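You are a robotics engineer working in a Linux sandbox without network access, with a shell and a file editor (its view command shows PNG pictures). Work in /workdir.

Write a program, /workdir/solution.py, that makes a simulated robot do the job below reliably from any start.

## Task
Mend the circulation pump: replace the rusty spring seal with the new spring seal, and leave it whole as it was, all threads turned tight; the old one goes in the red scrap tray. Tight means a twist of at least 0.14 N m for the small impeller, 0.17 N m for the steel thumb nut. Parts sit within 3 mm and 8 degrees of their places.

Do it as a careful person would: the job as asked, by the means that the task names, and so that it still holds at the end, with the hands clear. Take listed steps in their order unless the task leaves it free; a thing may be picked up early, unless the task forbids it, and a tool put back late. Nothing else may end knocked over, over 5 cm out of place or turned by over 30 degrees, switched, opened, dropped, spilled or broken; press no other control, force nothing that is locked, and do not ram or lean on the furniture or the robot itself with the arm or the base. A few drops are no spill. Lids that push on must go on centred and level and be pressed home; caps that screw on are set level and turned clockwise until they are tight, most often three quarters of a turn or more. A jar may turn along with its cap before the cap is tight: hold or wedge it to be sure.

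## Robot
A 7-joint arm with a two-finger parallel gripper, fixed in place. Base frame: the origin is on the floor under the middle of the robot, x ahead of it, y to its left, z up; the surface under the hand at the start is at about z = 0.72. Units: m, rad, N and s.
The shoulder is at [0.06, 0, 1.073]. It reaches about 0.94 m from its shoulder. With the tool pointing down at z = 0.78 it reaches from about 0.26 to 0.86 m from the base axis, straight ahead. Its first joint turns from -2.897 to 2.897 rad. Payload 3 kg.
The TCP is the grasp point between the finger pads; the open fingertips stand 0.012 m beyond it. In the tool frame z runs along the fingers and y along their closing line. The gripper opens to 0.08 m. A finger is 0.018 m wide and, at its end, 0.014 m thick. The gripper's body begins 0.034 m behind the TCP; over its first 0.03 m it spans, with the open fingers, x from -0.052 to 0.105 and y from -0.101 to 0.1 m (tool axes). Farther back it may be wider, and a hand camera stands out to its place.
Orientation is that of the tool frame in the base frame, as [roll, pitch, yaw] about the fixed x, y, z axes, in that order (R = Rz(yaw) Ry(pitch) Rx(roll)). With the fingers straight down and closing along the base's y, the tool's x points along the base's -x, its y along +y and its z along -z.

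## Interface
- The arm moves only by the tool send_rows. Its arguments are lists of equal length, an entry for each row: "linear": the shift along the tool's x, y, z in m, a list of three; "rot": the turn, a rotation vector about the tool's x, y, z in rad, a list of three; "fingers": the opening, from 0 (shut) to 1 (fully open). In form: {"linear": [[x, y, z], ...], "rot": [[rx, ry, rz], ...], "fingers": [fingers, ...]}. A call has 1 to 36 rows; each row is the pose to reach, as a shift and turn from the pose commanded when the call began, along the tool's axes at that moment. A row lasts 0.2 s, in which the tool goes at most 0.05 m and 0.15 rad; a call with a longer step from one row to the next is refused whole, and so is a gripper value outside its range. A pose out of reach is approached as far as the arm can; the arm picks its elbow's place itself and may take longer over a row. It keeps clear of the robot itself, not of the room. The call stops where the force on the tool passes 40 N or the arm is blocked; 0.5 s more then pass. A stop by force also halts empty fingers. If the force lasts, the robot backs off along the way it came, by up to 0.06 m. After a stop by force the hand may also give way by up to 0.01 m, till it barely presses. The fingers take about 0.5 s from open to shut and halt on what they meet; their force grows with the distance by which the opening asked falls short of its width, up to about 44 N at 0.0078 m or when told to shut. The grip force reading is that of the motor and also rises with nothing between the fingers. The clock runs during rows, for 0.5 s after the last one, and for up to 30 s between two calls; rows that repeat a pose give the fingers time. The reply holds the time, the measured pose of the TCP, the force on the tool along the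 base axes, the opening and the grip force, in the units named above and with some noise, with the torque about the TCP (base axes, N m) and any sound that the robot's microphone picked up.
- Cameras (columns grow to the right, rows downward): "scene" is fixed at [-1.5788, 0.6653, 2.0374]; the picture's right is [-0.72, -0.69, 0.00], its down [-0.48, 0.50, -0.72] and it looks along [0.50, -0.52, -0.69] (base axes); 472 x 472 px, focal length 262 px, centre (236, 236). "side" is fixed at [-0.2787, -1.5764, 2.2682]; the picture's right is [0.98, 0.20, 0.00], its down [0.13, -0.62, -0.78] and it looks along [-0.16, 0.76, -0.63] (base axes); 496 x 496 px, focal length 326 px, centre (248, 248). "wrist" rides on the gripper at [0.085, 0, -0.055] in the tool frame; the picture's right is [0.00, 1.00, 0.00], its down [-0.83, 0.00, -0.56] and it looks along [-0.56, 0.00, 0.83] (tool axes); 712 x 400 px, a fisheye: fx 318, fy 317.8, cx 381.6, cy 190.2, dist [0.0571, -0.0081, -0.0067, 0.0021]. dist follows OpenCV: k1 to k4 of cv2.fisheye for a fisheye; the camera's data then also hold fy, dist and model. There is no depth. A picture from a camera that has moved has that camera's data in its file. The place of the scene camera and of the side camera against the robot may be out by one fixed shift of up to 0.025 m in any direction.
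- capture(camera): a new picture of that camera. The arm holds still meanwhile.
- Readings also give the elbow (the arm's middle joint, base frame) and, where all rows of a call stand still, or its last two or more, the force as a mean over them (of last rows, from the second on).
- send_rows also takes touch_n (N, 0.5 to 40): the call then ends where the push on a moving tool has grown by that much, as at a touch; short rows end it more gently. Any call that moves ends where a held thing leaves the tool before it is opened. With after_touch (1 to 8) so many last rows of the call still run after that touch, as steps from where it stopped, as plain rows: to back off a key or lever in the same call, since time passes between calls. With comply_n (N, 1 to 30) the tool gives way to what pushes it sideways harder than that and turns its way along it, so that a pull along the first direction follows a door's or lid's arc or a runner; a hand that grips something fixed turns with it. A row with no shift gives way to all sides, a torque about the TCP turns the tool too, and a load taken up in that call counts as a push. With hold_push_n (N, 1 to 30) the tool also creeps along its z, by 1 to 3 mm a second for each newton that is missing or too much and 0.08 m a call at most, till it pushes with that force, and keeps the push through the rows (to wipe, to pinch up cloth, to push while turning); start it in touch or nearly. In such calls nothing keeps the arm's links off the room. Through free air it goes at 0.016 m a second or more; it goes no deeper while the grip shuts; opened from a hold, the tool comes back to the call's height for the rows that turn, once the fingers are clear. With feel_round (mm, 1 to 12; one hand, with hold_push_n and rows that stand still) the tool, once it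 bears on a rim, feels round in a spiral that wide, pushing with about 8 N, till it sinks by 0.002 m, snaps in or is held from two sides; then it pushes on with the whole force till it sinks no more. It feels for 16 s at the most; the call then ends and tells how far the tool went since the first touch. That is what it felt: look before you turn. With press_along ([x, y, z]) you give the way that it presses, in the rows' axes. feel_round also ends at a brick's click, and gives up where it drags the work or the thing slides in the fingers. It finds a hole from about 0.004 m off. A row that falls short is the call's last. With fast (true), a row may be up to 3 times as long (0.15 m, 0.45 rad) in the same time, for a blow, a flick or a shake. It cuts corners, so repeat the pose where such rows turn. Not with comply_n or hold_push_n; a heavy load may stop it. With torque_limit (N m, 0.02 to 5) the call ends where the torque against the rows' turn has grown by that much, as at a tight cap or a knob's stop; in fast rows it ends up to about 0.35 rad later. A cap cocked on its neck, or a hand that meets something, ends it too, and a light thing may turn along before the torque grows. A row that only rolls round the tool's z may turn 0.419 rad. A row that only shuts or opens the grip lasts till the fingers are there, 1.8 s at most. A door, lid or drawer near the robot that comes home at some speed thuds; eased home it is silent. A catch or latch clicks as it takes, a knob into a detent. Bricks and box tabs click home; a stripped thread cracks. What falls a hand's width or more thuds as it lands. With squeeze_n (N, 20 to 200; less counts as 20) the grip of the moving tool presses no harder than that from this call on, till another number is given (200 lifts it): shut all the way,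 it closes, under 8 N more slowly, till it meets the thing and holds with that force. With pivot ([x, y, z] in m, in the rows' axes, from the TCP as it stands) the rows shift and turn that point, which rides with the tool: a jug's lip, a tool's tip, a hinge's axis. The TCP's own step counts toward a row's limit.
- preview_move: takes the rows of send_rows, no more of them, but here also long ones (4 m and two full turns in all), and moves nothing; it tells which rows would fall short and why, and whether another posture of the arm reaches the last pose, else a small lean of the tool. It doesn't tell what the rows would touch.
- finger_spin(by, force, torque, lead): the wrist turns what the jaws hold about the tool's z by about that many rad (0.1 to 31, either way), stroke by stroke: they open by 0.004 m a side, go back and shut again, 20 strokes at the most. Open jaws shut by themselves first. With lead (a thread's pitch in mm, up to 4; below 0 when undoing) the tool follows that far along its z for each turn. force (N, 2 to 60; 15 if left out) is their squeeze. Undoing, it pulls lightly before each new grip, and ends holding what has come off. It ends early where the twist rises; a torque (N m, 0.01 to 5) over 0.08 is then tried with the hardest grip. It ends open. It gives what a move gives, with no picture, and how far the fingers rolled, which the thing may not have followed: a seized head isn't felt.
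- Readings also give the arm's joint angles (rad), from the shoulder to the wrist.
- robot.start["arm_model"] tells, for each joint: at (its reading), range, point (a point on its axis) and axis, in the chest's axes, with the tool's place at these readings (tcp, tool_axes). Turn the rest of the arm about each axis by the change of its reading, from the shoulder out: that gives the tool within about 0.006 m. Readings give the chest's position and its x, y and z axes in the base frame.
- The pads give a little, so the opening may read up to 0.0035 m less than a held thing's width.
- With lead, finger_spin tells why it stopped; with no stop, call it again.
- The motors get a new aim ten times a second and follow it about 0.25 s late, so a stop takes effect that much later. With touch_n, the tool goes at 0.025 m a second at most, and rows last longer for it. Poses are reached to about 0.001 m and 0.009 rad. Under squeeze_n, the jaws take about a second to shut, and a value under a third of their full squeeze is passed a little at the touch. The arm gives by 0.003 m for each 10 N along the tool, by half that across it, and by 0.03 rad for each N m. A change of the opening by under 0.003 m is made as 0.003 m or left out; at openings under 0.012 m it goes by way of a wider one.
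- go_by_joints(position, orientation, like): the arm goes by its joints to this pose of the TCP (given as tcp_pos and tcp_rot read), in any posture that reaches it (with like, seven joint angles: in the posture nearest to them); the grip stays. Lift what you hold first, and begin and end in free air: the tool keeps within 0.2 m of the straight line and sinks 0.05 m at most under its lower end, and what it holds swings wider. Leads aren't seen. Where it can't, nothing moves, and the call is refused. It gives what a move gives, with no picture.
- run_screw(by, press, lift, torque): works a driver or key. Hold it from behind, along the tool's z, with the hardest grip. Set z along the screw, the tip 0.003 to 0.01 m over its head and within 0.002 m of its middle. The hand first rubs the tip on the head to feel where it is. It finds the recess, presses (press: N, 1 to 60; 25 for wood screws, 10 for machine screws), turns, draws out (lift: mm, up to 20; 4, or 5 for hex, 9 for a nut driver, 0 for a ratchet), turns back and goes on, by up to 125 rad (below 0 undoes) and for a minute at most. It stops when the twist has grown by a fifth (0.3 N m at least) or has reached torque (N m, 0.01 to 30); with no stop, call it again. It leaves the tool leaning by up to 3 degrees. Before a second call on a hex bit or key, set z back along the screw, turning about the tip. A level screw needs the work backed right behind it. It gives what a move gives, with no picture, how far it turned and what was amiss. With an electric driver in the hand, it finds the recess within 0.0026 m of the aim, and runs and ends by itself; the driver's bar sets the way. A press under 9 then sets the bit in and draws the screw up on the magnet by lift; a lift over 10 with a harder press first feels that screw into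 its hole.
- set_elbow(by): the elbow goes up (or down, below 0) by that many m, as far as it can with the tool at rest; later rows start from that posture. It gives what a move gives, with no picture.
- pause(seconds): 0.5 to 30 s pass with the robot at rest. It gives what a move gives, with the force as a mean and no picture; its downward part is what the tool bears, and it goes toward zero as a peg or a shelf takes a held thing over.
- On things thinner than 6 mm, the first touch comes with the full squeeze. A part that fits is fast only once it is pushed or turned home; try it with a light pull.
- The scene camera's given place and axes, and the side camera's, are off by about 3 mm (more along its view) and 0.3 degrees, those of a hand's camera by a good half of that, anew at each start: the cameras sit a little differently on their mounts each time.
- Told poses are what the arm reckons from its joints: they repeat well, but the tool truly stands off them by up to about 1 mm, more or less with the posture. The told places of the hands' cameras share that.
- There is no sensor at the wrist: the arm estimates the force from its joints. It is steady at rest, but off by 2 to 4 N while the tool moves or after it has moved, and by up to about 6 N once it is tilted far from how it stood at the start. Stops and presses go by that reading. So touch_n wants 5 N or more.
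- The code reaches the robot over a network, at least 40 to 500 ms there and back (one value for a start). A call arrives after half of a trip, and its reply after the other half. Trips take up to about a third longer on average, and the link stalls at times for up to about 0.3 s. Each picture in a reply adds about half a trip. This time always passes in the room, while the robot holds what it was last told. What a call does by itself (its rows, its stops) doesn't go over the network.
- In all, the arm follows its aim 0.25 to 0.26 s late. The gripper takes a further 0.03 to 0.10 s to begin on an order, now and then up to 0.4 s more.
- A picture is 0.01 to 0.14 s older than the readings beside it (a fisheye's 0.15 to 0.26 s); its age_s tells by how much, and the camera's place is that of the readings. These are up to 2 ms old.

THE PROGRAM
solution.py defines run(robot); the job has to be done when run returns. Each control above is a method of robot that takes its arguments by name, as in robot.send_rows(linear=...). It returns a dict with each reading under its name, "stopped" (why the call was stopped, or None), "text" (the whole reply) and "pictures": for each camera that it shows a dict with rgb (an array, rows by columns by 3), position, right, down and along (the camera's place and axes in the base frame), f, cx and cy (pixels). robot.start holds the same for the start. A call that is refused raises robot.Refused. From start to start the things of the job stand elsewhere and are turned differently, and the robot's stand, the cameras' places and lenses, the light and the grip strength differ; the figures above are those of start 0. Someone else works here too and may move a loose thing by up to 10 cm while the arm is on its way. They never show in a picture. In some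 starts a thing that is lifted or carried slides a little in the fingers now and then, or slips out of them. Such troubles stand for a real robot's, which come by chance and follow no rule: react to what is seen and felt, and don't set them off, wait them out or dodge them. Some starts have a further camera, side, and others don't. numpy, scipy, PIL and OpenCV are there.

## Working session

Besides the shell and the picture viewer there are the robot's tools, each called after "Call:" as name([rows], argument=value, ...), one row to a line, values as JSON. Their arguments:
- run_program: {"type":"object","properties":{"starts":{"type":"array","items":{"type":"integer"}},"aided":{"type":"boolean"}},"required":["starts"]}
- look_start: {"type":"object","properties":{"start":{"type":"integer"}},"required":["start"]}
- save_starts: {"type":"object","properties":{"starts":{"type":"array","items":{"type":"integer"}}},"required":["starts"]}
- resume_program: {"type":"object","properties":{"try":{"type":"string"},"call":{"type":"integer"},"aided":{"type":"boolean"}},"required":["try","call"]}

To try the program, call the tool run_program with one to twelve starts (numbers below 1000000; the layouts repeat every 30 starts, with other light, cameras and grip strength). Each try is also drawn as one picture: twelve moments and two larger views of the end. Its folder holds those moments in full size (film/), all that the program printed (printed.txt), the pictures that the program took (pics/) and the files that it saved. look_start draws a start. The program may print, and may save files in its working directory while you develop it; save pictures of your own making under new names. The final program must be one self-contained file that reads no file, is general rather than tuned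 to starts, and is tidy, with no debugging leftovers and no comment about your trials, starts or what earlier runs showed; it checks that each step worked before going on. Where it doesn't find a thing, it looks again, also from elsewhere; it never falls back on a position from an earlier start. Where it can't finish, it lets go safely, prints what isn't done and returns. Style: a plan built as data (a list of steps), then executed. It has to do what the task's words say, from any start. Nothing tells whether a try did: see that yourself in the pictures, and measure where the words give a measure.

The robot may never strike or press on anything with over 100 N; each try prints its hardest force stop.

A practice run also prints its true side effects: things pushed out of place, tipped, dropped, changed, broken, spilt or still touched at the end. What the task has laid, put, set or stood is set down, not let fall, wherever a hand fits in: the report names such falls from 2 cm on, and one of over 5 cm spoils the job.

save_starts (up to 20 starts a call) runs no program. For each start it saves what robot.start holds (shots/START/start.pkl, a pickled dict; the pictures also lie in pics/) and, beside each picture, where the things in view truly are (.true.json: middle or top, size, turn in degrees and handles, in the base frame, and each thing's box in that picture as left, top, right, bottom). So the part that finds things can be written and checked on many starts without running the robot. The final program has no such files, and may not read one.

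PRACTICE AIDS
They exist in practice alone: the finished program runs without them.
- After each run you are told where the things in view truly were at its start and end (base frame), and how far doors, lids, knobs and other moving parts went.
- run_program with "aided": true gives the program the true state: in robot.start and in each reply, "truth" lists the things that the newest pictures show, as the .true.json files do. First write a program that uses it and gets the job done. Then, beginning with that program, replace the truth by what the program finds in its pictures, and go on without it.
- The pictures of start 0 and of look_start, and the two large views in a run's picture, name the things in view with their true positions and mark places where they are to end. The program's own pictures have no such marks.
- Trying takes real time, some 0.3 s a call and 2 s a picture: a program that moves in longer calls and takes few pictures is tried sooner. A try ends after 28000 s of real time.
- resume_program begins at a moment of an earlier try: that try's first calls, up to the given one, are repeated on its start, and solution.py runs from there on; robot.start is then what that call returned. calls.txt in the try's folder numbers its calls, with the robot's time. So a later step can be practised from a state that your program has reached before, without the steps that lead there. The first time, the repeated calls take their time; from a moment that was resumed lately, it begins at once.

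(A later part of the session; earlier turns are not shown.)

View /workdir/v/a.png

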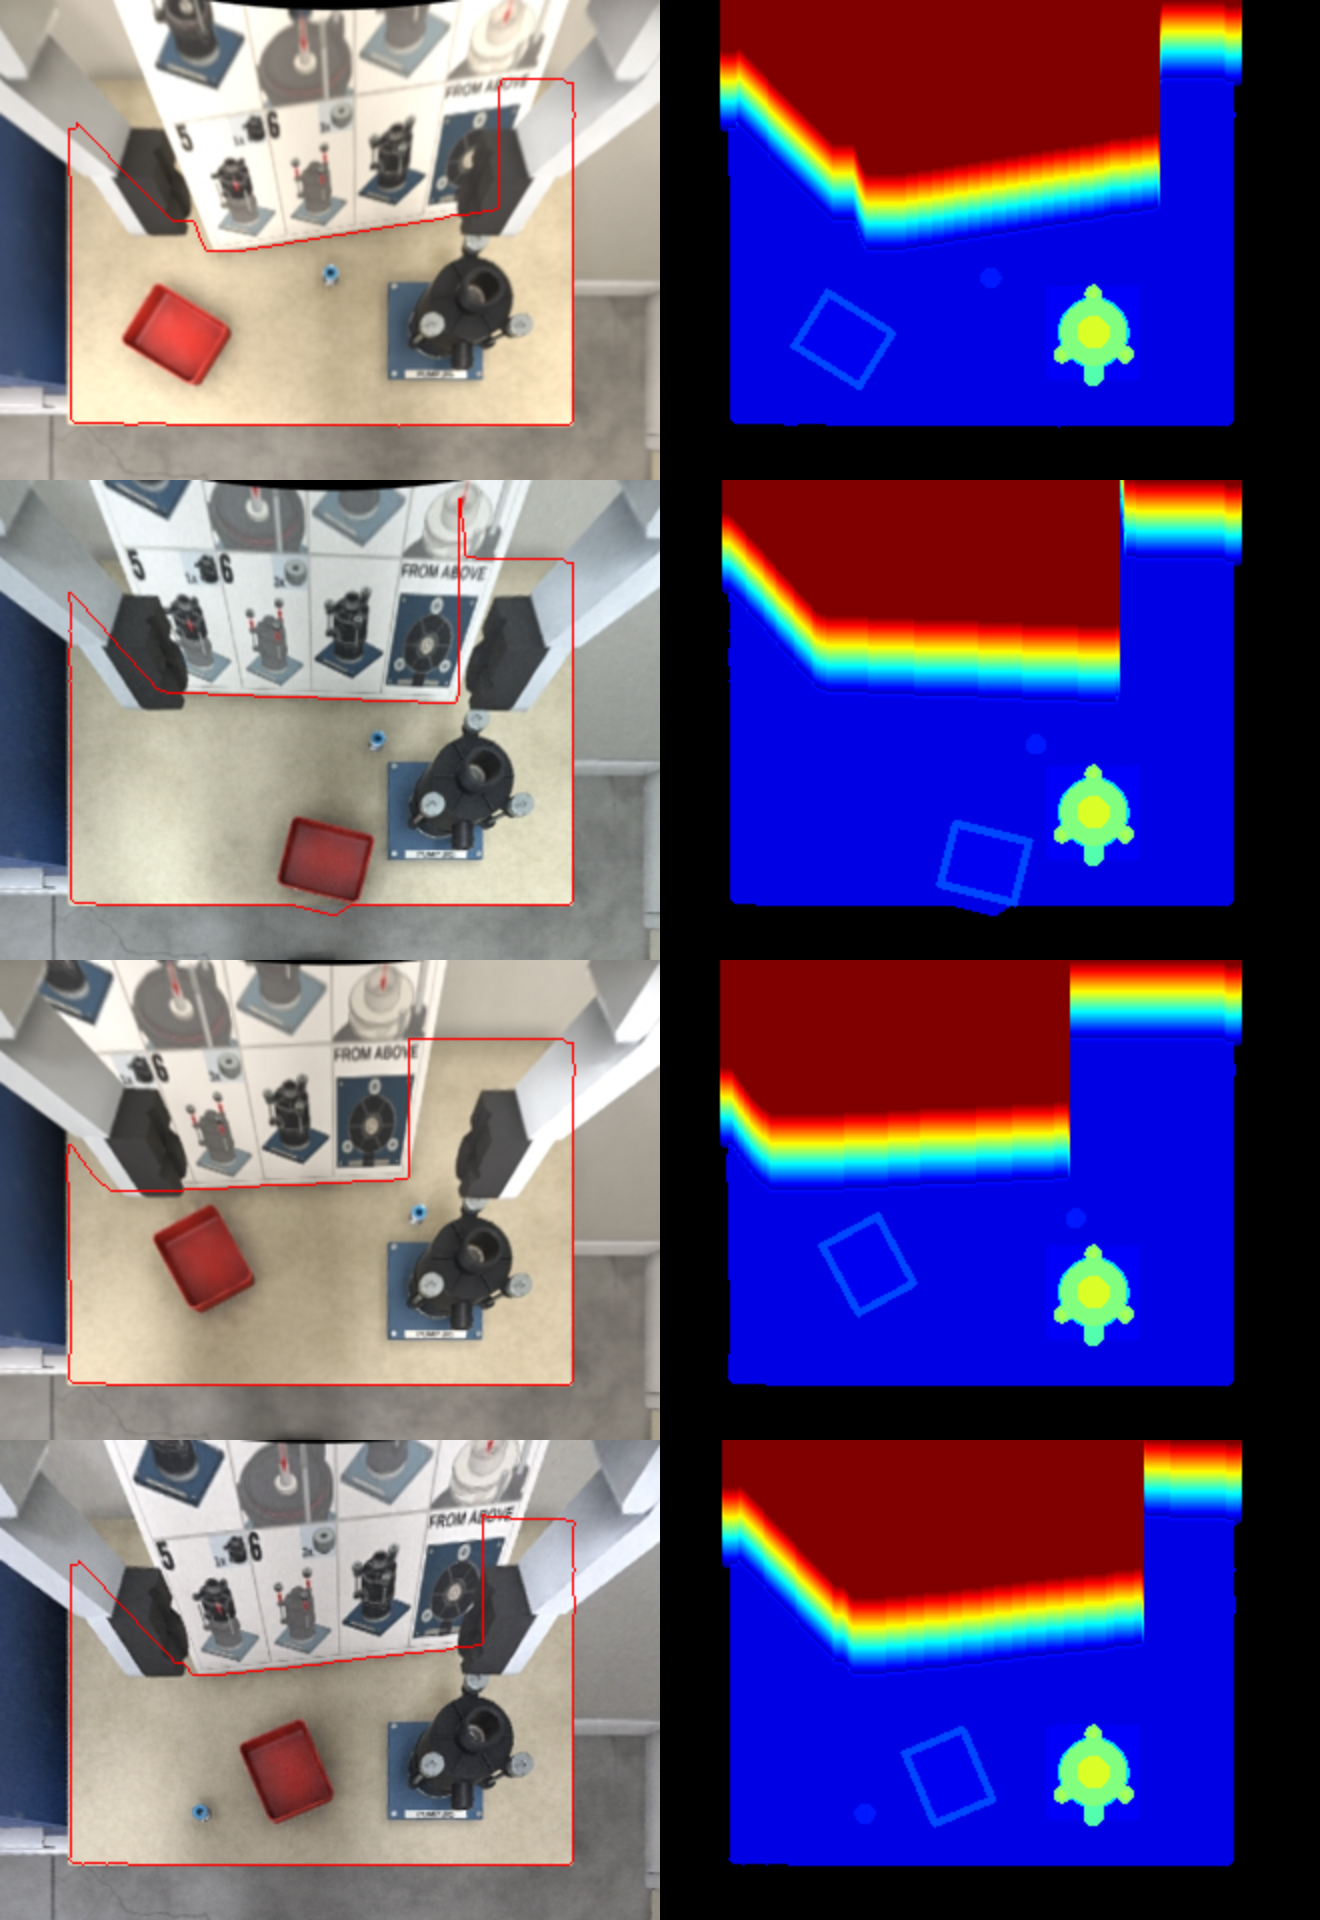

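```bash
cd /workdir && ls -la . src runs | head -120 && cat src/a_model.py
```

```text
.:
total 128
drwxr-xr-x  8 agent agent 4096 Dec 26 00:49 .
drwxr-xr-x 22 root  root  4096 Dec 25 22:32 ..
-rw-r--r--  1 agent agent 5203 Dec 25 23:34 base.py
-rw-r--r--  1 agent agent  951 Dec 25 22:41 ex1.py
-rw-r--r--  1 agent agent  274 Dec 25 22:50 ex2.py
-rw-r--r--  1 agent agent  762 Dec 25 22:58 ex3.py
-rw-r--r--  1 agent agent 1621 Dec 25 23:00 ex4.py
-rw-r--r--  1 agent agent 1705 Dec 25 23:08 ex5.py
-rw-r--r--  1 agent agent 3442 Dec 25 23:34 ex6.py
-rw-r--r--  1 agent agent 2281 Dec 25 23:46 ex7.py
-rw-r--r--  1 agent agent 1133 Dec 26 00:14 ex8.py
-rw-r--r--  1 agent agent 1427 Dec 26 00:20 ex9.py
-rwxr-xr-x  1 agent agent  220 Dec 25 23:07 lg.sh
-rw-r--r--  1 agent agent  900 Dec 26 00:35 mounts.pkl
drwxr-xr-x  2 agent agent 4096 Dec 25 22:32 pics
drwxr-xr-x 30 agent agent 4096 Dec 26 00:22 runs
drwxr-xr-x 32 agent agent 4096 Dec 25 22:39 shots
-rw-r--r--  1 agent agent 6630 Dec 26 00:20 solution.py
drwxr-xr-x  2 agent agent 4096 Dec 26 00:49 src
drwxr-xr-x  3 agent agent 4096 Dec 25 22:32 start0
-rw-r--r--  1 agent agent  583 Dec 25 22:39 summ.py
-rw-r--r--  1 agent agent  775 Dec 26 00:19 summ2.py
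-rw-r--r--  1 agent agent 1188 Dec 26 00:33 t1.py
-rw-r--r--  1 agent agent  917 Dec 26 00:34 t2.py
-rw-r--r--  1 agent agent 2605 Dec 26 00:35 t3.py
-rw-r--r--  1 agent agent 1026 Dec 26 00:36 t4.py
-rw-r--r--  1 agent agent 1403 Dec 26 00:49 t5.py
-rw-r--r--  1 agent agent 1104 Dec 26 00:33 t_common.py
drwxr-xr-x  2 agent agent 4096 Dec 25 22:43 v
-rw-r--r--  1 agent agent 2199 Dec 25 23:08 vw.py

runs:
total 120
drwxr-xr-x 30 agent agent 4096 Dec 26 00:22 .
drwxr-xr-x  8 agent agent 4096 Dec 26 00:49 ..
drwxr-xr-x  4 agent agent 4096 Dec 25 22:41 003_start0
drwxr-xr-x  4 agent agent 4096 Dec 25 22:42 004_start0
drwxr-xr-x  4 agent agent 4096 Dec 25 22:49 005_start0
drwxr-xr-x  4 agent agent 4096 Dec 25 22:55 006_start0
drwxr-xr-x  4 agent agent 4096 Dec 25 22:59 007_start14
drwxr-xr-x  4 agent agent 4096 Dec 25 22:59 007_start26
drwxr-xr-x  4 agent agent 4096 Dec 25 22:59 007_start27
drwxr-xr-x  4 agent agent 4096 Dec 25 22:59 007_start3
drwxr-xr-x  4 agent agent 4096 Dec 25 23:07 008_start0
drwxr-xr-x  4 agent agent 4096 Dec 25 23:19 009_start0
drwxr-xr-x  4 agent agent 4096 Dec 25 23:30 010_start0
drwxr-xr-x  3 agent agent 4096 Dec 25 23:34 011_start0
drwxr-xr-x  4 agent agent 4096 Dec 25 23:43 012_start0
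drwxr-xr-x  4 agent agent 4096 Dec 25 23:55 013_start0
drwxr-xr-x  4 agent agent 4096 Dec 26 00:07 014_start0
drwxr-xr-x  3 agent agent 4096 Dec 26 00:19 015_start0
drwxr-xr-x  4 agent agent 4096 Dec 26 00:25 016_start1
drwxr-xr-x  4 agent agent 4096 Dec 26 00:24 016_start10
drwxr-xr-x  4 agent agent 4096 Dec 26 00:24 016_start11
drwxr-xr-x  4 agent agent 4096 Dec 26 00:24 016_start16
drwxr-xr-x  4 agent agent 4096 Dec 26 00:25 016_start18
drwxr-xr-x  4 agent agent 4096 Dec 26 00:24 016_start19
drwxr-xr-x  4 agent agent 4096 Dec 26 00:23 016_start20
drwxr-xr-x  4 agent agent 4096 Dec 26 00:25 016_start22
drwxr-xr-x  4 agent agent 4096 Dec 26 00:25 016_start23
drwxr-xr-x  4 agent agent 4096 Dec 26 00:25 016_start24
drwxr-xr-x  4 agent agent 4096 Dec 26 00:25 016_start4
drwxr-xr-x  4 agent agent 4096 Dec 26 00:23 016_start6

src:
total 40
drwxr-xr-x 2 agent agent  4096 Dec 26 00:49 .
drwxr-xr-x 8 agent agent  4096 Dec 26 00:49 ..
-rw-r--r-- 1 agent agent  6546 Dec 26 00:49 a_model.py
-rw-r--r-- 1 agent agent 10600 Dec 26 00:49 b_vision.py
-rw-r--r-- 1 agent agent  9660 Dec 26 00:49 c_bench.py
"""Mends the circulation pump: strips it, swaps the spring seal, builds it up and tightens it.

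The wrist camera finds the pump and every loose part; touch confirms heights and twist.
Lengths are in m. A pose is [x, y, z, yaw]; a part's z is that of its underside.
"""
from dataclasses import dataclass
from typing import NamedTuple

import cv2
import numpy as np
from scipy import ndimage
from scipy.optimize import least_squares
from scipy.spatial.transform import Rotation

UP = np.array([0.0, 0.0, 1.0])
TABLE_GUESS = 0.72


class Unfinished(Exception):
    """A step cannot be done."""


class Slipped(Exception):
    """The held part has left the fingers."""


# ---------------------------------------------------------------- shapes

class Drum(NamedTuple):
    """An upright cylinder in a part's own frame; a plain one only fills space."""
    radius: float
    bottom: float
    top: float
    bore: float = 0.0
    x: float = 0.0
    y: float = 0.0
    plain: bool = False


STUD_ANGLES = np.radians([125.0, -125.0, 0.0])
STUDS = 0.058 * np.c_[np.cos(STUD_ANGLES), np.sin(STUD_ANGLES)]

JIG = (Drum(0.049, 0, 0.074), Drum(0.005, 0, 0.099),
       *(Drum(0.009, 0.06, 0.068, 0, x, y) for x, y in STUDS),
       *(Drum(0.003, 0, 0.132, 0, x, y) for x, y in STUDS))
PLATE_HALF, PLATE_TOP = 0.068, 0.007
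TRAY_HALF, TRAY_FLOOR, TRAY_RIM = np.array([0.06, 0.05]), 0.004, 0.03


class Kind(NamedTuple):
    """What is known of a sort of part. It is gripped by the first drum of its shape."""
    shape: tuple
    seat: float          # its underside over the table when it is fitted
    grip: float          # the TCP over its underside
    entry: float         # the height over the seat at which it first meets the pump
    face: tuple          # inner radius, outer radius and height of a face of even colour
    tint: tuple          # that face's lightness, redness and blueness against the table (from, to)
    feeler: float        # the opening at which the fingertips land on its top
    thread: float = 0.0  # the height over the seat at which its thread starts
    turns: float = 0.0
    twist: float = 0.0   # N m that count as tight
    push: float = 7.0    # N with which it is put on
    keyed: bool = False  # its yaw matters

    @property
    def width(self):
        return 2 * self.shape[0].radius

    @property
    def height(self):
        return self.shape[0].top

    @property
    def radius(self):
        return max(np.hypot(drum.x, drum.y) + drum.radius for drum in self.shape)

    @property
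    def opening(self):
        return self.width + 0.011


NUT = Kind(shape=(Drum(0.0124, 0.005, 0.013, 0.0033), Drum(0.0075, 0, 0.005, plain=True)),
           seat=0.121, grip=0.0155, entry=0.011, face=(0.004, 0.011, 0.013),
           tint=((-1.0, 2), (-0.25, 0.05), (0.06, 0.45)), feeler=0.0, thread=0.0063, turns=6.1, twist=0.17)
HOUSING = Kind(shape=(Drum(0.0205, 0.054, 0.080, 0.0157), Drum(0.0452, 0, 0.054),
                      *(Drum(0.009, 0.047, 0.053, 0.004, x, y) for x, y in STUDS),
                      *(Drum(0.008, 0.047, 0.053, 0, 0.86 * x, 0.86 * y, True) for x, y in STUDS),
                      *(Drum(0.011, 0.018, 0.040, 0, x, 0, True) for x in (-0.046, -0.056, -0.066))),
               seat=0.068, grip=0.074, entry=0.018, face=(0.022, 0.043, 0.054),
               tint=((-4, -0.7), (-0.25, 0.25), (-0.1, 0.5)), feeler=0.024, push=9.0, keyed=True)
RING = Kind(shape=(Drum(0.0193, 0, 0.008, 0.0155),),
            seat=0.1077, grip=0.0135, entry=0.0105, face=(0.0155, 0.019, 0.008),
            tint=((-1.5, 2), (0.0, 0.45), (-3, -0.25)), feeler=0.034)
IMPELLER = Kind(shape=(Drum(0.015, 0.0205, 0.031, 0.0115), Drum(0.0282, 0.0076, 0.019)),
                seat=0.087, grip=0.0335, entry=0.012, face=(0.017, 0.027, 0.02),
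                tint=((-0.7, 2), (-0.15, 0.05), (0.035, 0.3)), feeler=0.012, thread=0.005, turns=3.0, twist=0.14)
NEW_SEAL = Kind(shape=(Drum(0.0113, 0, 0.016, 0.005),),
                seat=0.071, grip=0.0165, entry=0.028, face=(0.005, 0.0095, 0.016),
                tint=((-1.2, 2), (-3, -0.2), (0.42, 3)), feeler=0.015, push=22.0)
OLD_SEAL = NEW_SEAL._replace(tint=((-4, -0.5), (-0.2, 0.5), (-0.4, 0.4)))


@dataclass(eq=False)
class Part:
    name: str
    kind: Kind
    home: np.ndarray         # its pose in the whole pump
    pose: np.ndarray = None  # where it was last seen; None in the hand
    fitted: bool = True


def heading(angle):
    """The level unit vector(s) at this angle from the base's x."""
    return np.stack([np.cos(angle), np.sin(angle), np.zeros_like(angle)], -1)


def wrap(angle):
    return (angle + np.pi) % (2 * np.pi) - np.pi


def placed(pose, points):
    """Points of a thing's own frame, in the room."""
    return pose[:3] + np.asarray(points) @ Rotation.from_euler("z", pose[3]).as_matrix().T


def local(pose, points):
    """Points of the room, in a thing's own frame."""
    return (np.asarray(points) - pose[:3]) @ Rotation.from_euler("z", pose[3]).as_matrix()


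def apart(a, b):
    """The level distance between points."""
    return np.linalg.norm(np.asarray(a)[..., :2] - np.asarray(b)[..., :2], axis=-1)


def tool_axes(yaw, tilt=0.0):
    """The tool pointing down, its camera looking towards yaw; tilt swings the fingers that way."""
    angles = np.stack(np.broadcast_arrays(yaw, -np.asarray(tilt)), -1)
    return Rotation.from_euler("ZY", angles).as_matrix() @ np.diag([-1.0, 1.0, -1.0])


def hand_boxes(opening):
    """The hand as boxes (low corner, high corner) in the tool frame, the fingers first."""
    w = opening / 2
    finger = [((-0.010, w, -0.010), (0.010, w + 0.015, 0.012)),
              ((-0.011, w + 0.004, -0.036), (0.011, w + 0.026, -0.010))]
    mirrored = [((a[0], -b[1], a[2]), (b[0], -a[1], b[2])) for a, b in finger]
    body = [((-0.021, -0.102, -0.075), (0.021, 0.102, -0.034)),
            ((-0.036, -0.110, -0.160), (0.036, 0.110, -0.075)),
            ((-0.054, -0.038, -0.110), (0.040, 0.038, -0.046)),
            ((0.000, -0.024, -0.130), (0.110, 0.024, -0.047)),
            ((-0.070, -0.070, -0.300), (0.070, 0.070, -0.100))]
    return np.array(finger + mirrored + body)


def hand_points(opening):
    """Points all over the hand's surface, in the tool frame."""
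    points = []
    for low, high in hand_boxes(opening):
        counts = np.ceil((high - low) / 0.009).astype(int)
        index = np.indices(counts + 1).reshape(3, -1).T
        points.append(low + (high - low) * index[((index == 0) | (index == counts)).any(1)] / counts)
    return np.concatenate(points)
```

```bash
cd /workdir && cat src/b_vision.py
```

```text
# ---------------------------------------------------------------- pictures

class View:
    """A wrist picture that is read at points of the room."""

    def __init__(self, picture, tcp, axes, opening, mount):
        self.picture, self.tcp, self.axes, self.opening = picture, tcp, axes, opening
        log = np.log(np.asarray(picture["rgb"], np.float32) + 12)
        # Channels: lightness, redness, blueness.
        mix = np.float32([[1 / 3, 1 / 3, 1 / 3], [1, -1, 0], [-0.5, -0.5, 1]])
        self.colour = cv2.GaussianBlur(log @ mix.T, (0, 0), 0.9)
        self.slopes = [cv2.Sobel(self.colour, cv2.CV_32F, *way, scale=1 / 8) for way in ((1, 0), (0, 1))]
        self.set_mount(mount)

    def set_mount(self, mount):
        """Corrects the camera's told place by a shift and a turn in its own axes."""
        told = np.array([self.picture[key] for key in ("right", "down", "along")], float)
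        self.eye = np.asarray(self.picture["position"], float) + mount[:3] @ told
        self.frame = Rotation.from_rotvec(mount[3:]).as_matrix() @ told

    def pixels(self, points):
        lens = self.picture
        x, y, z = np.moveaxis((points - self.eye) @ self.frame.T, -1, 0)
        radius = np.hypot(x, y) + 1e-12
        angle = np.minimum(np.arctan2(radius, z), 1.4)
        bent = angle * np.polyval([*lens["dist"][::-1], 1], angle ** 2) / radius
        return np.stack([lens["cx"] + lens["f"] * bent * x, lens["cy"] + lens["fy"] * bent * y], -1)

    def sees(self, points):
        """Which points lie inside the picture and are not behind the fingers."""
        pixels, lens = self.pixels(points), self.picture
        seen = ((pixels > 2) & (pixels < np.array(self.colour.shape[1::-1]) - 3)).all(-1)
        seen &= np.hypot(pixels[..., 0] - lens["cx"], pixels[..., 1] - lens["cy"]) < 1.14 * lens["f"]
        eye = (self.eye - self.tcp) @ self.axes
        ray = (points - self.eye) @ self.axes + 1e-9
        for low, high in hand_boxes(self.opening)[:5]:
            a, b = (low - eye) / ray, (high - eye) / ray
            enter, leave = np.minimum(a, b).max(-1), np.maximum(a, b).min(-1)
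            seen &= (enter > leave) | (enter > 0.99) | (leave < 0)
        return seen

    @staticmethod
    def sample(image, pixels):
        count = pixels.size // 2
        rows = np.resize(pixels.astype(np.float32), (count // 1024 + 1, 1024, 2))
        values = cv2.remap(image, rows, None, cv2.INTER_LINEAR).reshape(-1, 3)
        return values[:count].reshape(*pixels.shape[:-1], 3)

    def colours(self, points):
        return self.sample(self.colour, self.pixels(points))

    def edges(self, points, tangents):
        """How fast the colour changes across and along the given lines."""
        pixels = self.pixels(points)
        way = self.pixels(points + 1e-4 * tangents) - pixels
        way /= np.linalg.norm(way, axis=-1, keepdims=True) + 1e-12
        dx, dy = (self.sample(slope, pixels) for slope in self.slopes)
        across, along = dx * way[..., 1:] - dy * way[..., :1], dx * way[..., :1] + dy * way[..., 1:]
        return np.linalg.norm(across, axis=-1), np.linalg.norm(along, axis=-1)


def hidden(points, eye, shape, pose):
    """Which points have the shape between them and the eye."""
    ray = eye - points
    covered = np.zeros(points.shape[:-1], bool)
    for drum in shape:
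        middle = placed(pose, [drum.x, drum.y, 0])
        heights = middle[2] + np.array([drum.bottom + 3e-4, drum.top - 3e-4])
        low, high = (np.clip((z - points[..., 2]) / ray[..., 2], 0, 1) for z in heights)
        offset, flat = (middle - points)[..., :2], ray[..., :2]
        nearest = np.clip((offset * flat).sum(-1) / ((flat ** 2).sum(-1) + 1e-12), low, high)
        gap = np.linalg.norm(offset - nearest[..., None] * flat, axis=-1)
        covered |= (high > low) & (gap < drum.radius - 3e-4)
    return covered


def outline(view, shape, pose):
    """Points and tangents of the rims and flanks that the view shows of a shape."""
    points, tangents = [], []
    for drum in (drum for drum in shape if not drum.plain):
        middle = placed(pose, [drum.x, drum.y, 0])
        for radius, z in ((drum.radius, drum.top), (drum.radius, drum.bottom), (drum.bore, drum.top)):
            angles = np.linspace(0, 2 * np.pi, int(min(radius / 2.5e-4, 90)), endpoint=False)
            points.append(middle + radius * heading(angles) + z * UP)
            tangents.append(heading(angles + np.pi / 2))
        dx, dy, _ = view.eye - middle
        if np.hypot(dx, dy) > 1.5 * drum.radius:
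            heights = np.arange(drum.bottom + 0.001, drum.top, 0.002)[:, None] * UP
            for side in (-1, 1):
                angle = np.arctan2(dy, dx) + side * np.arccos(drum.radius / np.hypot(dx, dy))
                points.append(middle + drum.radius * heading(angle) + heights)
                tangents.append(np.tile(UP, (len(heights), 1)))
    points, tangents = np.concatenate(points), np.concatenate(tangents)
    facing = ~hidden(points, view.eye, shape, pose)
    shown = facing & view.sees(points)
    return points[shown], tangents[shown], shown.sum() / max(facing.sum(), 1)


def fit(view, shape, pose, reach, free="xy", turn=0.1):
    """Slides the outline of a shape onto the picture's edges.

    free names the entries of the pose that may change (w is the yaw), by about reach or turn.
    Gives the best pose and how well it matches, from 0 (not at all) to 1.
    """
    pose = np.array(pose, float)
    columns = ["xyzw".index(name) for name in free]
    span = np.array([reach, reach, reach, turn])
    while True:
        points, tangents, share = outline(view, shape, pose)
        if share < 0.4:
            return pose, 0.0
        if span[0] < 2e-4:
            across, along = view.edges(points, tangents)
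            return pose, float(np.mean((across ** 2 - along ** 2) / (across ** 2 + along ** 2 + 4e-4)))
        count = max(2, int(np.ceil(span[0] / 9e-4)))
        steps = np.zeros(((2 * count + 1) ** len(free), 4))
        steps[:, columns] = np.indices([2 * count + 1] * len(free)).reshape(len(free), -1).T - count
        steps *= span / count
        cos, sin = np.cos(steps[:, None, 3:]), np.sin(steps[:, None, 3:])

        def turned(vectors):
            level = vectors * [1, 1, 0]
            return vectors + (cos - 1) * level + sin * np.cross(UP, level)

        moved = pose[:3] + steps[:, None, :3] + turned(points - pose[:3])
        across, along = view.edges(moved, turned(tangents))
        pose += steps[np.argmax(np.sqrt(np.maximum(across - 0.5 * along, 0) + 0.01).sum(1))]
        span = span / count * 0.8


def floor_grid(centre, half, cell, z):
    """A level square of points about a centre."""
    steps = np.arange(-half, half + cell / 2, cell)
    x, y = np.meshgrid(centre[0] + steps, centre[1] + steps, indexing="ij")
    return np.stack([x, y, np.full_like(x, z)], -1)


def ramp(values, zero, one):
    return np.clip((values - zero) / (one - zero), 0, 1)


def ring_mean(image, inner, outer, cell):
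    """The mean of a map over a ring about each cell."""
    count = int(np.ceil(outer / cell))
    radius = cell * np.hypot(*np.mgrid[-count:count + 1, -count:count + 1])
    ring = ((radius >= inner) & (radius <= outer)).astype(np.float32)
    return cv2.filter2D(image.astype(np.float32), -1, ring / ring.sum(), borderType=cv2.BORDER_CONSTANT)


def peaks(score, size, count):
    """The indices of the highest local maxima of a map."""
    where = np.argwhere(score == ndimage.maximum_filter(score, size))
    return [tuple(index) for index in where[np.argsort(-score[tuple(where.T)])[:count]]]


def spot_pump(view, level):
    """Looks for a black drum with three grey nuts over a blue plate. Gives a rough pose and a score."""
    cell = 0.003
    usual = np.median(view.colour[40:-80, 150:-100].reshape(-1, 3), axis=0)

    def layer(height):
        points = floor_grid(view.tcp, 0.66, cell, level + height)
        light, red, blue = np.moveaxis(view.colours(points) - usual, -1, 0)
        return points, light, red, blue, view.sees(points)

    _, light, red, blue, seen = layer(0.007)
    plate = ring_mean(seen * ramp(blue, 0.2, 0.45), 0.04, 0.075, cell)
    _, light, red, blue, seen = layer(0.122)
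    black = np.where(seen, ramp(light, -0.6, -1.0) * ramp(blue, 0.55, 0.35), 0.5)
    drum = ring_mean(black, 0.018, 0.04, cell) * np.minimum(plate / 0.25, 1)
    drum *= 1 - ring_mean(black * seen, 0.075, 0.1, cell)
    points, light, red, blue, seen = layer(0.134)
    grey = np.where(seen, ramp(light, -0.8, -0.4) * ramp(blue, -0.04, 0.06) * ramp(blue, 0.5, 0.35), 0.3)
    nut = ring_mean(grey, 0, 0.01, cell) - 0.6 * ring_mean(grey, 0.016, 0.022, cell)
    best, yaws = (None, 0.0), np.radians(np.arange(-180, 180, 2.0))
    near = np.indices((9, 9)).reshape(2, -1).T - 4
    arms = np.rint(heading(yaws[:, None] + STUD_ANGLES)[..., :2] * 0.058 / cell).astype(int)
    for peak in peaks(drum, 15, 4):
        centres = np.clip(peak + near, 21, len(nut) - 22)
        at = centres[:, None, None] + arms
        score = nut[at[..., 0], at[..., 1]].mean(-1) * drum[tuple(centres.T)][:, None]
        i, j = np.unravel_index(np.argmax(score), score.shape)
        if score[i, j] > best[1]:
            best = np.array([*points[tuple(centres[i])][:2], level, yaws[j]]), float(score[i, j])
    return best


def calibrate(views, pump):
    """Finds the pump's pose and the camera's mounting error from the nuts in several views.

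    Gives both, and the largest miss of a well-seen nut in pixels.
    """
    tops = np.c_[STUDS, [0.134] * 3]
    mount = np.zeros(6)
    for reach in (0.012, 0.002):
        sightings = []
        for view in views:
            view.set_mount(mount)
            for stud, top in enumerate(placed(pump, tops)):
                pose, match = fit(view, NUT.shape, [*(top - 0.013 * UP), 0], reach)
                if match > 0.3:
                    sightings.append((view, stud, view.pixels(pose[:3] + 0.013 * UP)))

        def misses(unknown):
            guess = placed(np.array([*unknown[:2], pump[2], unknown[2]]), tops)
            for view in views:
                view.set_mount(unknown[3:])
            off = [view.pixels(guess[stud]) - pixel for view, stud, pixel in sightings]
            return np.r_[np.ravel(off), unknown[3:6] / 0.004, unknown[6:] / 0.006]

        found = least_squares(misses, np.r_[pump[[0, 1, 3]], mount], loss="soft_l1", x_scale=0.001).x
        pump, mount = np.array([*found[:2], pump[2], found[2]]), found[3:]
    off = np.linalg.norm(misses(found)[:-6].reshape(-1, 2), axis=1)
    return pump, mount, off
```

```bash
cd /workdir && cat src/c_bench.py; cat t_common.py; cat base.py
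```

```text
# ---------------------------------------------------------------- the bench

class Bench:
    """The table top in the pump's frame, and what stands on it."""
    CELL, CORNER, SIZE = 0.003, np.array([-0.4, -0.8, 0.0]), (310, 534)

    def __init__(self, pump, views):
        self.pump, self.level = pump, pump[2]
        self.flat = self.CORNER + self.CELL * np.stack([*np.indices(self.SIZE), np.zeros(self.SIZE)], -1)
        self.cells = placed(pump, self.flat)
        self.parts, self.tray = [], None
        self.learn_colour(views[0])
        self.chart(views)

    def learn_colour(self, view):
        """The table is the yellowest large surface round the jig."""
        near = self.cells[(abs(apart(self.cells, self.pump) - 0.15) < 0.05)]
        colours = view.colours(near)[view.sees(near)]
        colours = colours[colours[:, 1] < np.median(colours[:, 1]) + 0.25]
        self.colour = np.median(colours[colours[:, 2] <= np.percentile(colours[:, 2], 60)], axis=0)

    def tints(self, view, points):
        """The colours at these points against the table's, allowing for the view's exposure."""
        near = self.cells[::5, ::5][apart(self.cells[::5, ::5], view.tcp) < 0.3]
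        tints = view.colours(near)[view.sees(near)] - self.colour
        bare = tints[(abs(tints[:, 1:]) < 0.06).all(1), 0]
        return view.colours(points) - self.colour - [np.median(bare) if len(bare) > 20 else 0, 0, 0]

    def chart(self, views):
        """Maps the table's outline and the slope of the leaflet or wall behind it."""
        bare, red = np.zeros((2, *self.SIZE), bool)
        for view in views:
            light, redness, blue = np.moveaxis(self.tints(view, self.cells), -1, 0)
            seen = view.sees(self.cells)
            bare |= seen & (light > -0.9) & (abs(redness - 0.04) < 0.11) & (-0.22 < blue) & (blue < 0.06)
            red |= seen & (redness > 0.12)
        labels = ndimage.label(ndimage.binary_opening(bare | red, iterations=2))[0]
        radius = apart(self.cells, self.pump)
        table = labels == np.argmax(np.bincount(labels[(radius < 0.2) & (labels > 0)], minlength=1))
        jig = (abs(self.flat[..., :2]) < PLATE_HALF + 0.02).all(-1)
        table = ndimage.binary_fill_holes(ndimage.binary_closing(table | jig, np.ones((7, 7))))
        depth = self.flat[..., 0]
        behind = np.where(~table & (np.cumsum(table, 0) > 20), depth, np.inf).min(0)
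        behind = ndimage.minimum_filter1d(np.where(behind > 0, behind, np.inf), 7)
        self.top = table & (depth < behind)
        self.backdrop = np.clip((depth - behind + 0.005) / np.tan(np.radians(22)), 0, 0.3)
        self.rim_gap = ndimage.distance_transform_edt(self.top) * self.CELL
        self.span = self.flat[self.top][:, 1].min(), self.flat[self.top][:, 1].max()

    def lookup(self, chart, points):
        index = np.rint((local(self.pump, points) - self.CORNER)[..., :2] / self.CELL).astype(int)
        return chart[np.clip(index[..., 0], 0, self.SIZE[0] - 1), np.clip(index[..., 1], 0, self.SIZE[1] - 1)]

    def in_tray(self, points, margin=0.0):
        if self.tray is None:
            return np.zeros(np.shape(points)[:-1], bool)
        return (abs(local(self.tray, points)[..., :2]) < TRAY_HALF + margin).all(-1)

    def support(self, points):
        """The height on which a loose part would stand at these points."""
        on_plate = (abs(local(self.pump, points)[..., :2]) < PLATE_HALF).all(-1)
        return self.level + np.where(on_plate, PLATE_TOP, TRAY_FLOOR * self.in_tray(points))

    def solids(self, without=None):
        return [(JIG, self.pump)] + [(part.kind.shape, part.pose) for part in self.parts
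                                     if part is not without and part.pose is not None]

    def heights(self, margin, without=None, extra=()):
        """The height of everything over the table, each thing grown sideways by the margin."""
        heights = self.support(self.cells) - self.level + self.backdrop
        heights[self.in_tray(self.cells) & ~self.in_tray(self.cells, -0.006)] = TRAY_RIM
        for shape, pose in [*self.solids(without), *extra]:
            near = apart(self.cells, pose) < 0.085
            cells, tops = self.cells[near], heights[near]
            for drum in shape:
                inside = apart(cells, placed(pose, [drum.x, drum.y, 0])) < drum.radius + self.CELL / 2
                tops[inside] = np.maximum(tops[inside], pose[2] + drum.top - self.level)
            heights[near] = tops
        disc = cv2.getStructuringElement(cv2.MORPH_ELLIPSE, (2 * round(margin / self.CELL) + 1,) * 2)
        return self.level + cv2.dilate(heights, disc)

    def clearance(self, heights, tcps, axes, points):
        """For each pose of the tool, how far the given points of it stand over the heights."""
        room = np.asarray(tcps)[..., None, :] + points @ np.swapaxes(axes, -1, -2)
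        return (room[..., 2] - self.lookup(heights, room)).min(-1)

    def find_tray(self, view):
        """Updates the tray's pose if the view shows the whole of it."""
        outlines = []
        for height in (0.002, TRAY_RIM):
            points = self.cells + height * UP
            red = view.sees(points) & (self.tints(view, points)[..., 1] > 0.45) & (self.backdrop < 0.1)
            labels, count = ndimage.label(ndimage.binary_closing(red, iterations=2))
            if not count:
                return False
            blob = self.cells[labels == 1 + np.argmax(np.bincount(labels.ravel())[1:])]
            outlines.append(cv2.convexHull(np.float32(1000 * blob[:, :2])))
        area, common = cv2.intersectConvexConvex(*outlines)
        if area < 0.75 * 4e6 * TRAY_HALF.prod():
            return False
        centre, size, angle = cv2.minAreaRect(common)
        if abs(np.sort(size)[::-1] / 1000 - 2 * TRAY_HALF).max() > 0.012:
            return False
        self.tray = np.array([*np.divide(centre, 1000), self.level, np.radians(angle + 90 * (size[1] > size[0]))])
        return True

    def likeness(self, view, kind, points):
        """How well the colours at these points suit a kind of part, from 0 to 1."""
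        low, high = np.transpose(kind.tint)
        tints = self.tints(view, points)
        return ramp(np.minimum(tints - low, high - tints) / [0.2, 0.04, 0.04], -0.5, 0.5).min(-1)

    def in_sight(self, view, points, without):
        seen = view.sees(points)
        for shape, pose in self.solids(without):
            if max(drum.top for drum in shape) + pose[2] > self.level + 0.04:
                seen &= ~hidden(points, view.eye, shape, pose)
        return seen

    def match(self, view, kind, pose, reach):
        """Fits a part that stands near this pose. Gives its pose, or None if it does not show there."""
        pose, edges = fit(view, kind.shape, pose, reach)
        if kind.keyed:
            pose, edges = fit(view, kind.shape, self.face_about(view, kind, pose), 0.003, "xyw")
        inner, outer, height = kind.face
        face = pose[:3] + (inner + outer) / 2 * heading(np.arange(24) * np.pi / 12) + height * UP
        colour = self.likeness(view, kind, face).mean()
        return (pose, edges + 0.3 * colour) if edges > 0.4 and colour > 0.4 else (None, 0.0)

    def face_about(self, view, kind, pose):
        """Turns a pose so that the lugs of the part fall on its colour."""
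        lugs = np.array([(drum.x + dx, drum.y + dy, drum.top) for drum in kind.shape if drum.x
                         for dx, dy in ((0.006, 0), (-0.006, 0), (0, 0.006), (0, -0.006))])
        poses = [np.array([*pose[:3], yaw]) for yaw in np.radians(np.arange(-180, 180, 2.0))]
        points = np.array([placed(turned, lugs) for turned in poses])
        score = np.where(view.sees(points), self.likeness(view, kind, points), 0.5).mean(1)
        return poses[np.argmax(ndimage.uniform_filter1d(score, 3, mode="wrap"))]

    def find(self, view, part, centre, radius):
        """Looks for a loose part within a radius of a centre and updates its pose."""
        kind, cell = part.kind, 0.002
        inner, outer, height = kind.face
        points = floor_grid(centre, radius + outer + 0.02, cell, self.level)
        feet = points + (self.support(points) - self.level)[..., None] * UP
        like = self.likeness(view, kind, feet + height * UP) * self.in_sight(view, feet + height * UP, part)
        score = ring_mean(like, inner, outer, cell) - 0.7 * ring_mean(like, outer + 0.012, outer + 0.018, cell)
        score *= (apart(points, centre) < radius) & self.lookup(ndimage.binary_dilation(self.top, iterations=3), points)
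        for other in self.parts:
            if other is not part and other.kind is kind and other.pose is not None and not other.fitted:
                score *= apart(points, other.pose) > 0.018
        found = [self.match(view, kind, [*feet[peak], 0], 0.003 + outer / 5)
                 for peak in peaks(score, 9, 4) if score[peak] > 0.25]
        pose, _ = max(found, key=lambda one: one[1], default=(None, 0))
        if pose is not None:
            part.pose = pose
        return pose is not None

    def review(self, view):
        """Brings the tray and the loose parts up to date. Gives the parts that the view shows."""
        self.find_tray(view)
        loose = [part for part in self.parts if not part.fitted and part.pose is not None
                 and apart(part.pose, view.tcp) < 0.25
                 and self.in_sight(view, part.pose[None, :3] + part.kind.height * UP, part)[0]]
        shown = [part for part in loose if self.find(view, part, part.pose, 0.012)]
        return shown + [part for part in loose if part not in shown and self.find(view, part, part.pose, 0.125)]


import glob, pickle, numpy as np, cv2, time
import vw
src=''.join(open(f).read() for f in sorted(glob.glob('src/[a-y]_*.py')))
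exec(compile(src,'main','exec'),globals())
def mk(p, mount=np.zeros(6)):
    if isinstance(p,str): p=vw.load(p)
    v=View(p,np.array(p['tcp_pos']),Rotation.from_euler('xyz',p['tcp_rot']).as_matrix(),p.get('width',0.08),np.array(mount)); v.truth=p.get('truth'); return v
def draw(v,shape,pose,half=60,scale=4,g=0.6,txt=''):
    pts,_,_=outline(v,shape,np.array(pose,float)); c=v.pixels(np.array(pose[:3])+UP*max(d.top for d in shape)/2); x0,y0=int(c[0])-half,int(c[1])-half
    x0=int(np.clip(x0,-390,700)); y0=int(np.clip(y0,-390,390))
    im=cv2.copyMakeBorder(np.ascontiguousarray(v.picture['rgb'][:,:,::-1]),400,400,400,400,0)[y0+400:y0+400+2*half,x0+400:x0+400+2*half]
    im=vw.gamma(cv2.resize(im,(int(2*half*scale),)*2,interpolation=cv2.INTER_CUBIC),g)
    for a,b in (v.pixels(pts)-[x0,y0]+.5)*scale-.5: cv2.circle(im,(int(round(a*8)),int(round(b*8))),7,(0,0,255),-1,cv2.LINE_AA,3)
    im=im[::-1,::-1].copy(); cv2.putText(im,txt,(4,16),0,.5,(255,0,255),2); return im
import numpy as np, cv2, pickle, json
from scipy.spatial.transform import Rotation as Rot

def rpy(r): return Rot.from_euler('xyz', r).as_matrix()
def down(yaw, tilt=0.0):
    "yaw: direction in which the camera looks (tool -x)"
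    return Rot.from_euler('z', yaw).as_matrix() @ Rot.from_euler('y', -tilt).as_matrix() @ np.diag([-1., 1., -1.])

class Arm:
    def __init__(s, robot):
        s.r = robot; s.last = robot.start; s.sync(); s.f = min(1, s.last['width']/0.08); s.n = 0; s.log = open('log.txt', 'w')
    def sync(s):
        s.p = np.array(s.last['tcp_pos'], float); s.R = rpy(s.last['tcp_rot'])
    def note(s, rep, tag=''):
        s.last = rep
        if 'out of reach' in rep['text'] and 'elbow' not in tag: raise RuntimeError(rep['text'])
        s.log.write(tag + ' | ' + ' ; '.join(l for l in rep['text'].split('\n') if not l.startswith(('chest', 'elbow'))) + '\n'); s.log.flush()
        return rep
    def move(s, p=None, R=None, f=None, step=0.04, astep=0.14, hold=0, tag='move', **kw):
        p = s.p.copy() if p is None else np.array(p, float); R = s.R if R is None else R
        if f is not None: s.f = f
        while True:
            d = s.R.T @ (p - s.p); w = Rot.from_matrix(s.R.T @ R).as_rotvec()
            n = max(1, int(np.ceil(max(np.linalg.norm(d)/step, np.linalg.norm(w)/astep))))
            m = min(n, 36 - hold)
            k = [(i+1)/n for i in range(m)] + [m/n]*hold
            rep = s.note(s.r.send_rows(linear=[(d*t).tolist() for t in k], rot=[(w*t).tolist() for t in k], fingers=[s.f]*len(k), **kw), tag)
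            if rep['stopped'] or 'hold_push_n' in kw or 'comply_n' in kw:
                s.sync()
                if rep['stopped'] and 'as was asked' not in rep['stopped']: raise RuntimeError(rep['stopped'])
                return rep
            s.p = s.p + s.R @ d * k[-1]; s.R = s.R @ Rot.from_rotvec(w*k[-1]).as_matrix()
            if m == n: return rep
    def call(s, name, **kw):
        rep = s.note(getattr(s.r, name)(**kw), name + str(kw)); s.sync(); return rep
    def snap(s, name, cam='wrist'):
        rep = s.r.capture(camera=cam); pic = dict(rep['pictures'][cam])
        pic['tcp_pos'] = s.last['tcp_pos']; pic['tcp_rot'] = s.last['tcp_rot']; pic['truth'] = rep.get('truth'); pic['width'] = s.last['width']
        pickle.dump(pic, open(name + '.pkl', 'wb'))
        return pic

Z = np.array([0, 0, 1.])
def pump_truth(truth):
    h = [t for t in truth if 'housing' in t['name']][0]
    y = np.radians(h['yaw'] + 90); u = np.array([np.cos(y), np.sin(y), 0]); v = np.array([-u[1], u[0], 0])
    C = np.array([*h['centre'][:2], 0]) + u*0.0035
    return C, y, u, v
def yaw_of(R): return np.arctan2(-R[1, 0], -R[0, 0])
def rel_yaw(a):
    b = np.arctan2(a.p[1], a.p[0] - 0.06)
    return (yaw_of(a.R) - b - 0.785 + np.pi) % (2*np.pi) - np.pi + 0.785
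def roll(a, by, hold=1, **kw):
    "by: about tool z (clockwise from above)"
    n = max(1, int(np.ceil(abs(by)/0.415)))
    k = [(i+1)/n for i in range(n)] + [1]*hold
    rep = a.note(a.r.send_rows(linear=[[0, 0, 0]]*len(k), rot=[[0, 0, by*t] for t in k], fingers=[a.f]*len(k), **kw), f'roll {by:.2f}')
    if rep['stopped']: a.sync()
    else: a.R = a.R @ Rot.from_rotvec([0, 0, by]).as_matrix()
    return rep
def set_rel(a, rel): return roll(a, rel_yaw(a) - rel)
def face(a, yaw):
    b = np.arctan2(a.p[1], a.p[0] - 0.06)
    return set_rel(a, (yaw - b - 0.785 + np.pi) % (2*np.pi) - np.pi + 0.785)
def stroke(a, by, shut, wide, dz, back=True, **kw):
    n = int(np.ceil(abs(by)/0.415)); rows = [(0, 0, shut)]
    rows += [(0, by*(i+1)/n, shut) for i in range(n)] + [(dz, by, shut)]
    if back:
        rows += [(dz, by, wide)] + [(dz, by*(n-1-i)/n, wide) for i in range(n)]
    rep = a.note(a.r.send_rows(linear=[[0, 0, -r[0]] for r in rows], rot=[[0, 0, r[1]] for r in rows], fingers=[r[2]/0.08 for r in rows], **kw), f'stroke {by:.2f}')
    a.f = rows[-1][2]/0.08
    if rep['stopped']: a.sync()
    else:
        a.p = a.p + Z*dz; a.R = a.R @ Rot.from_rotvec([0, 0, rows[-1][1]]).as_matrix()
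    return rep
def tr(pic, name):
    return [(t['centre'], t['foot_top_z'], t['yaw'], t['tilt']) for t in pic['truth'] if name in t['name'] and 'centre' in t]
def put(a, xy, ztcp, wide, top=0.90):
    a.move([xy[0], xy[1], a.p[2]], step=0.048)
    a.move([xy[0], xy[1], ztcp + 0.004], step=0.03)
    r = a.move([xy[0], xy[1], ztcp - 0.002], step=0.001, touch_n=5, tag='setdown')
    a.move(f=wide/0.08)
    a.move([a.p[0], a.p[1], top], step=0.04)
def settle(a, p, R=None, tol=0.0003, **kw):
    p = np.array(p, float)
    a.move(p, R, hold=1, **kw)
    for i in range(2):
        e = p - a.last['tcp_pos']
        a.log.write(f'   err {np.round(e*1000, 1)}\n')
        if np.linalg.norm(e[:2]) < tol: break
        a.move(a.p + e, hold=1, tag='trim')
    else: a.log.write(f"   err {np.round((p - a.last['tcp_pos'])*1000, 1)}\n")
def at(xy, z): return np.array([xy[0], xy[1], z])
def fetch(a, xy, ztcp, R, wide, shut, top=0.9):
    a.move(at(a.p, max(top, a.p[2])), step=0.048)
    a.move(at(xy, top), R, f=wide/0.08, step=0.048)
    settle(a, at(xy, ztcp + 0.02), step=0.048)
    a.move(at(a.p, ztcp), step=0.01, hold=1); a.move(f=shut/0.08)
    a.move(at(a.p, top), step=0.04)
```

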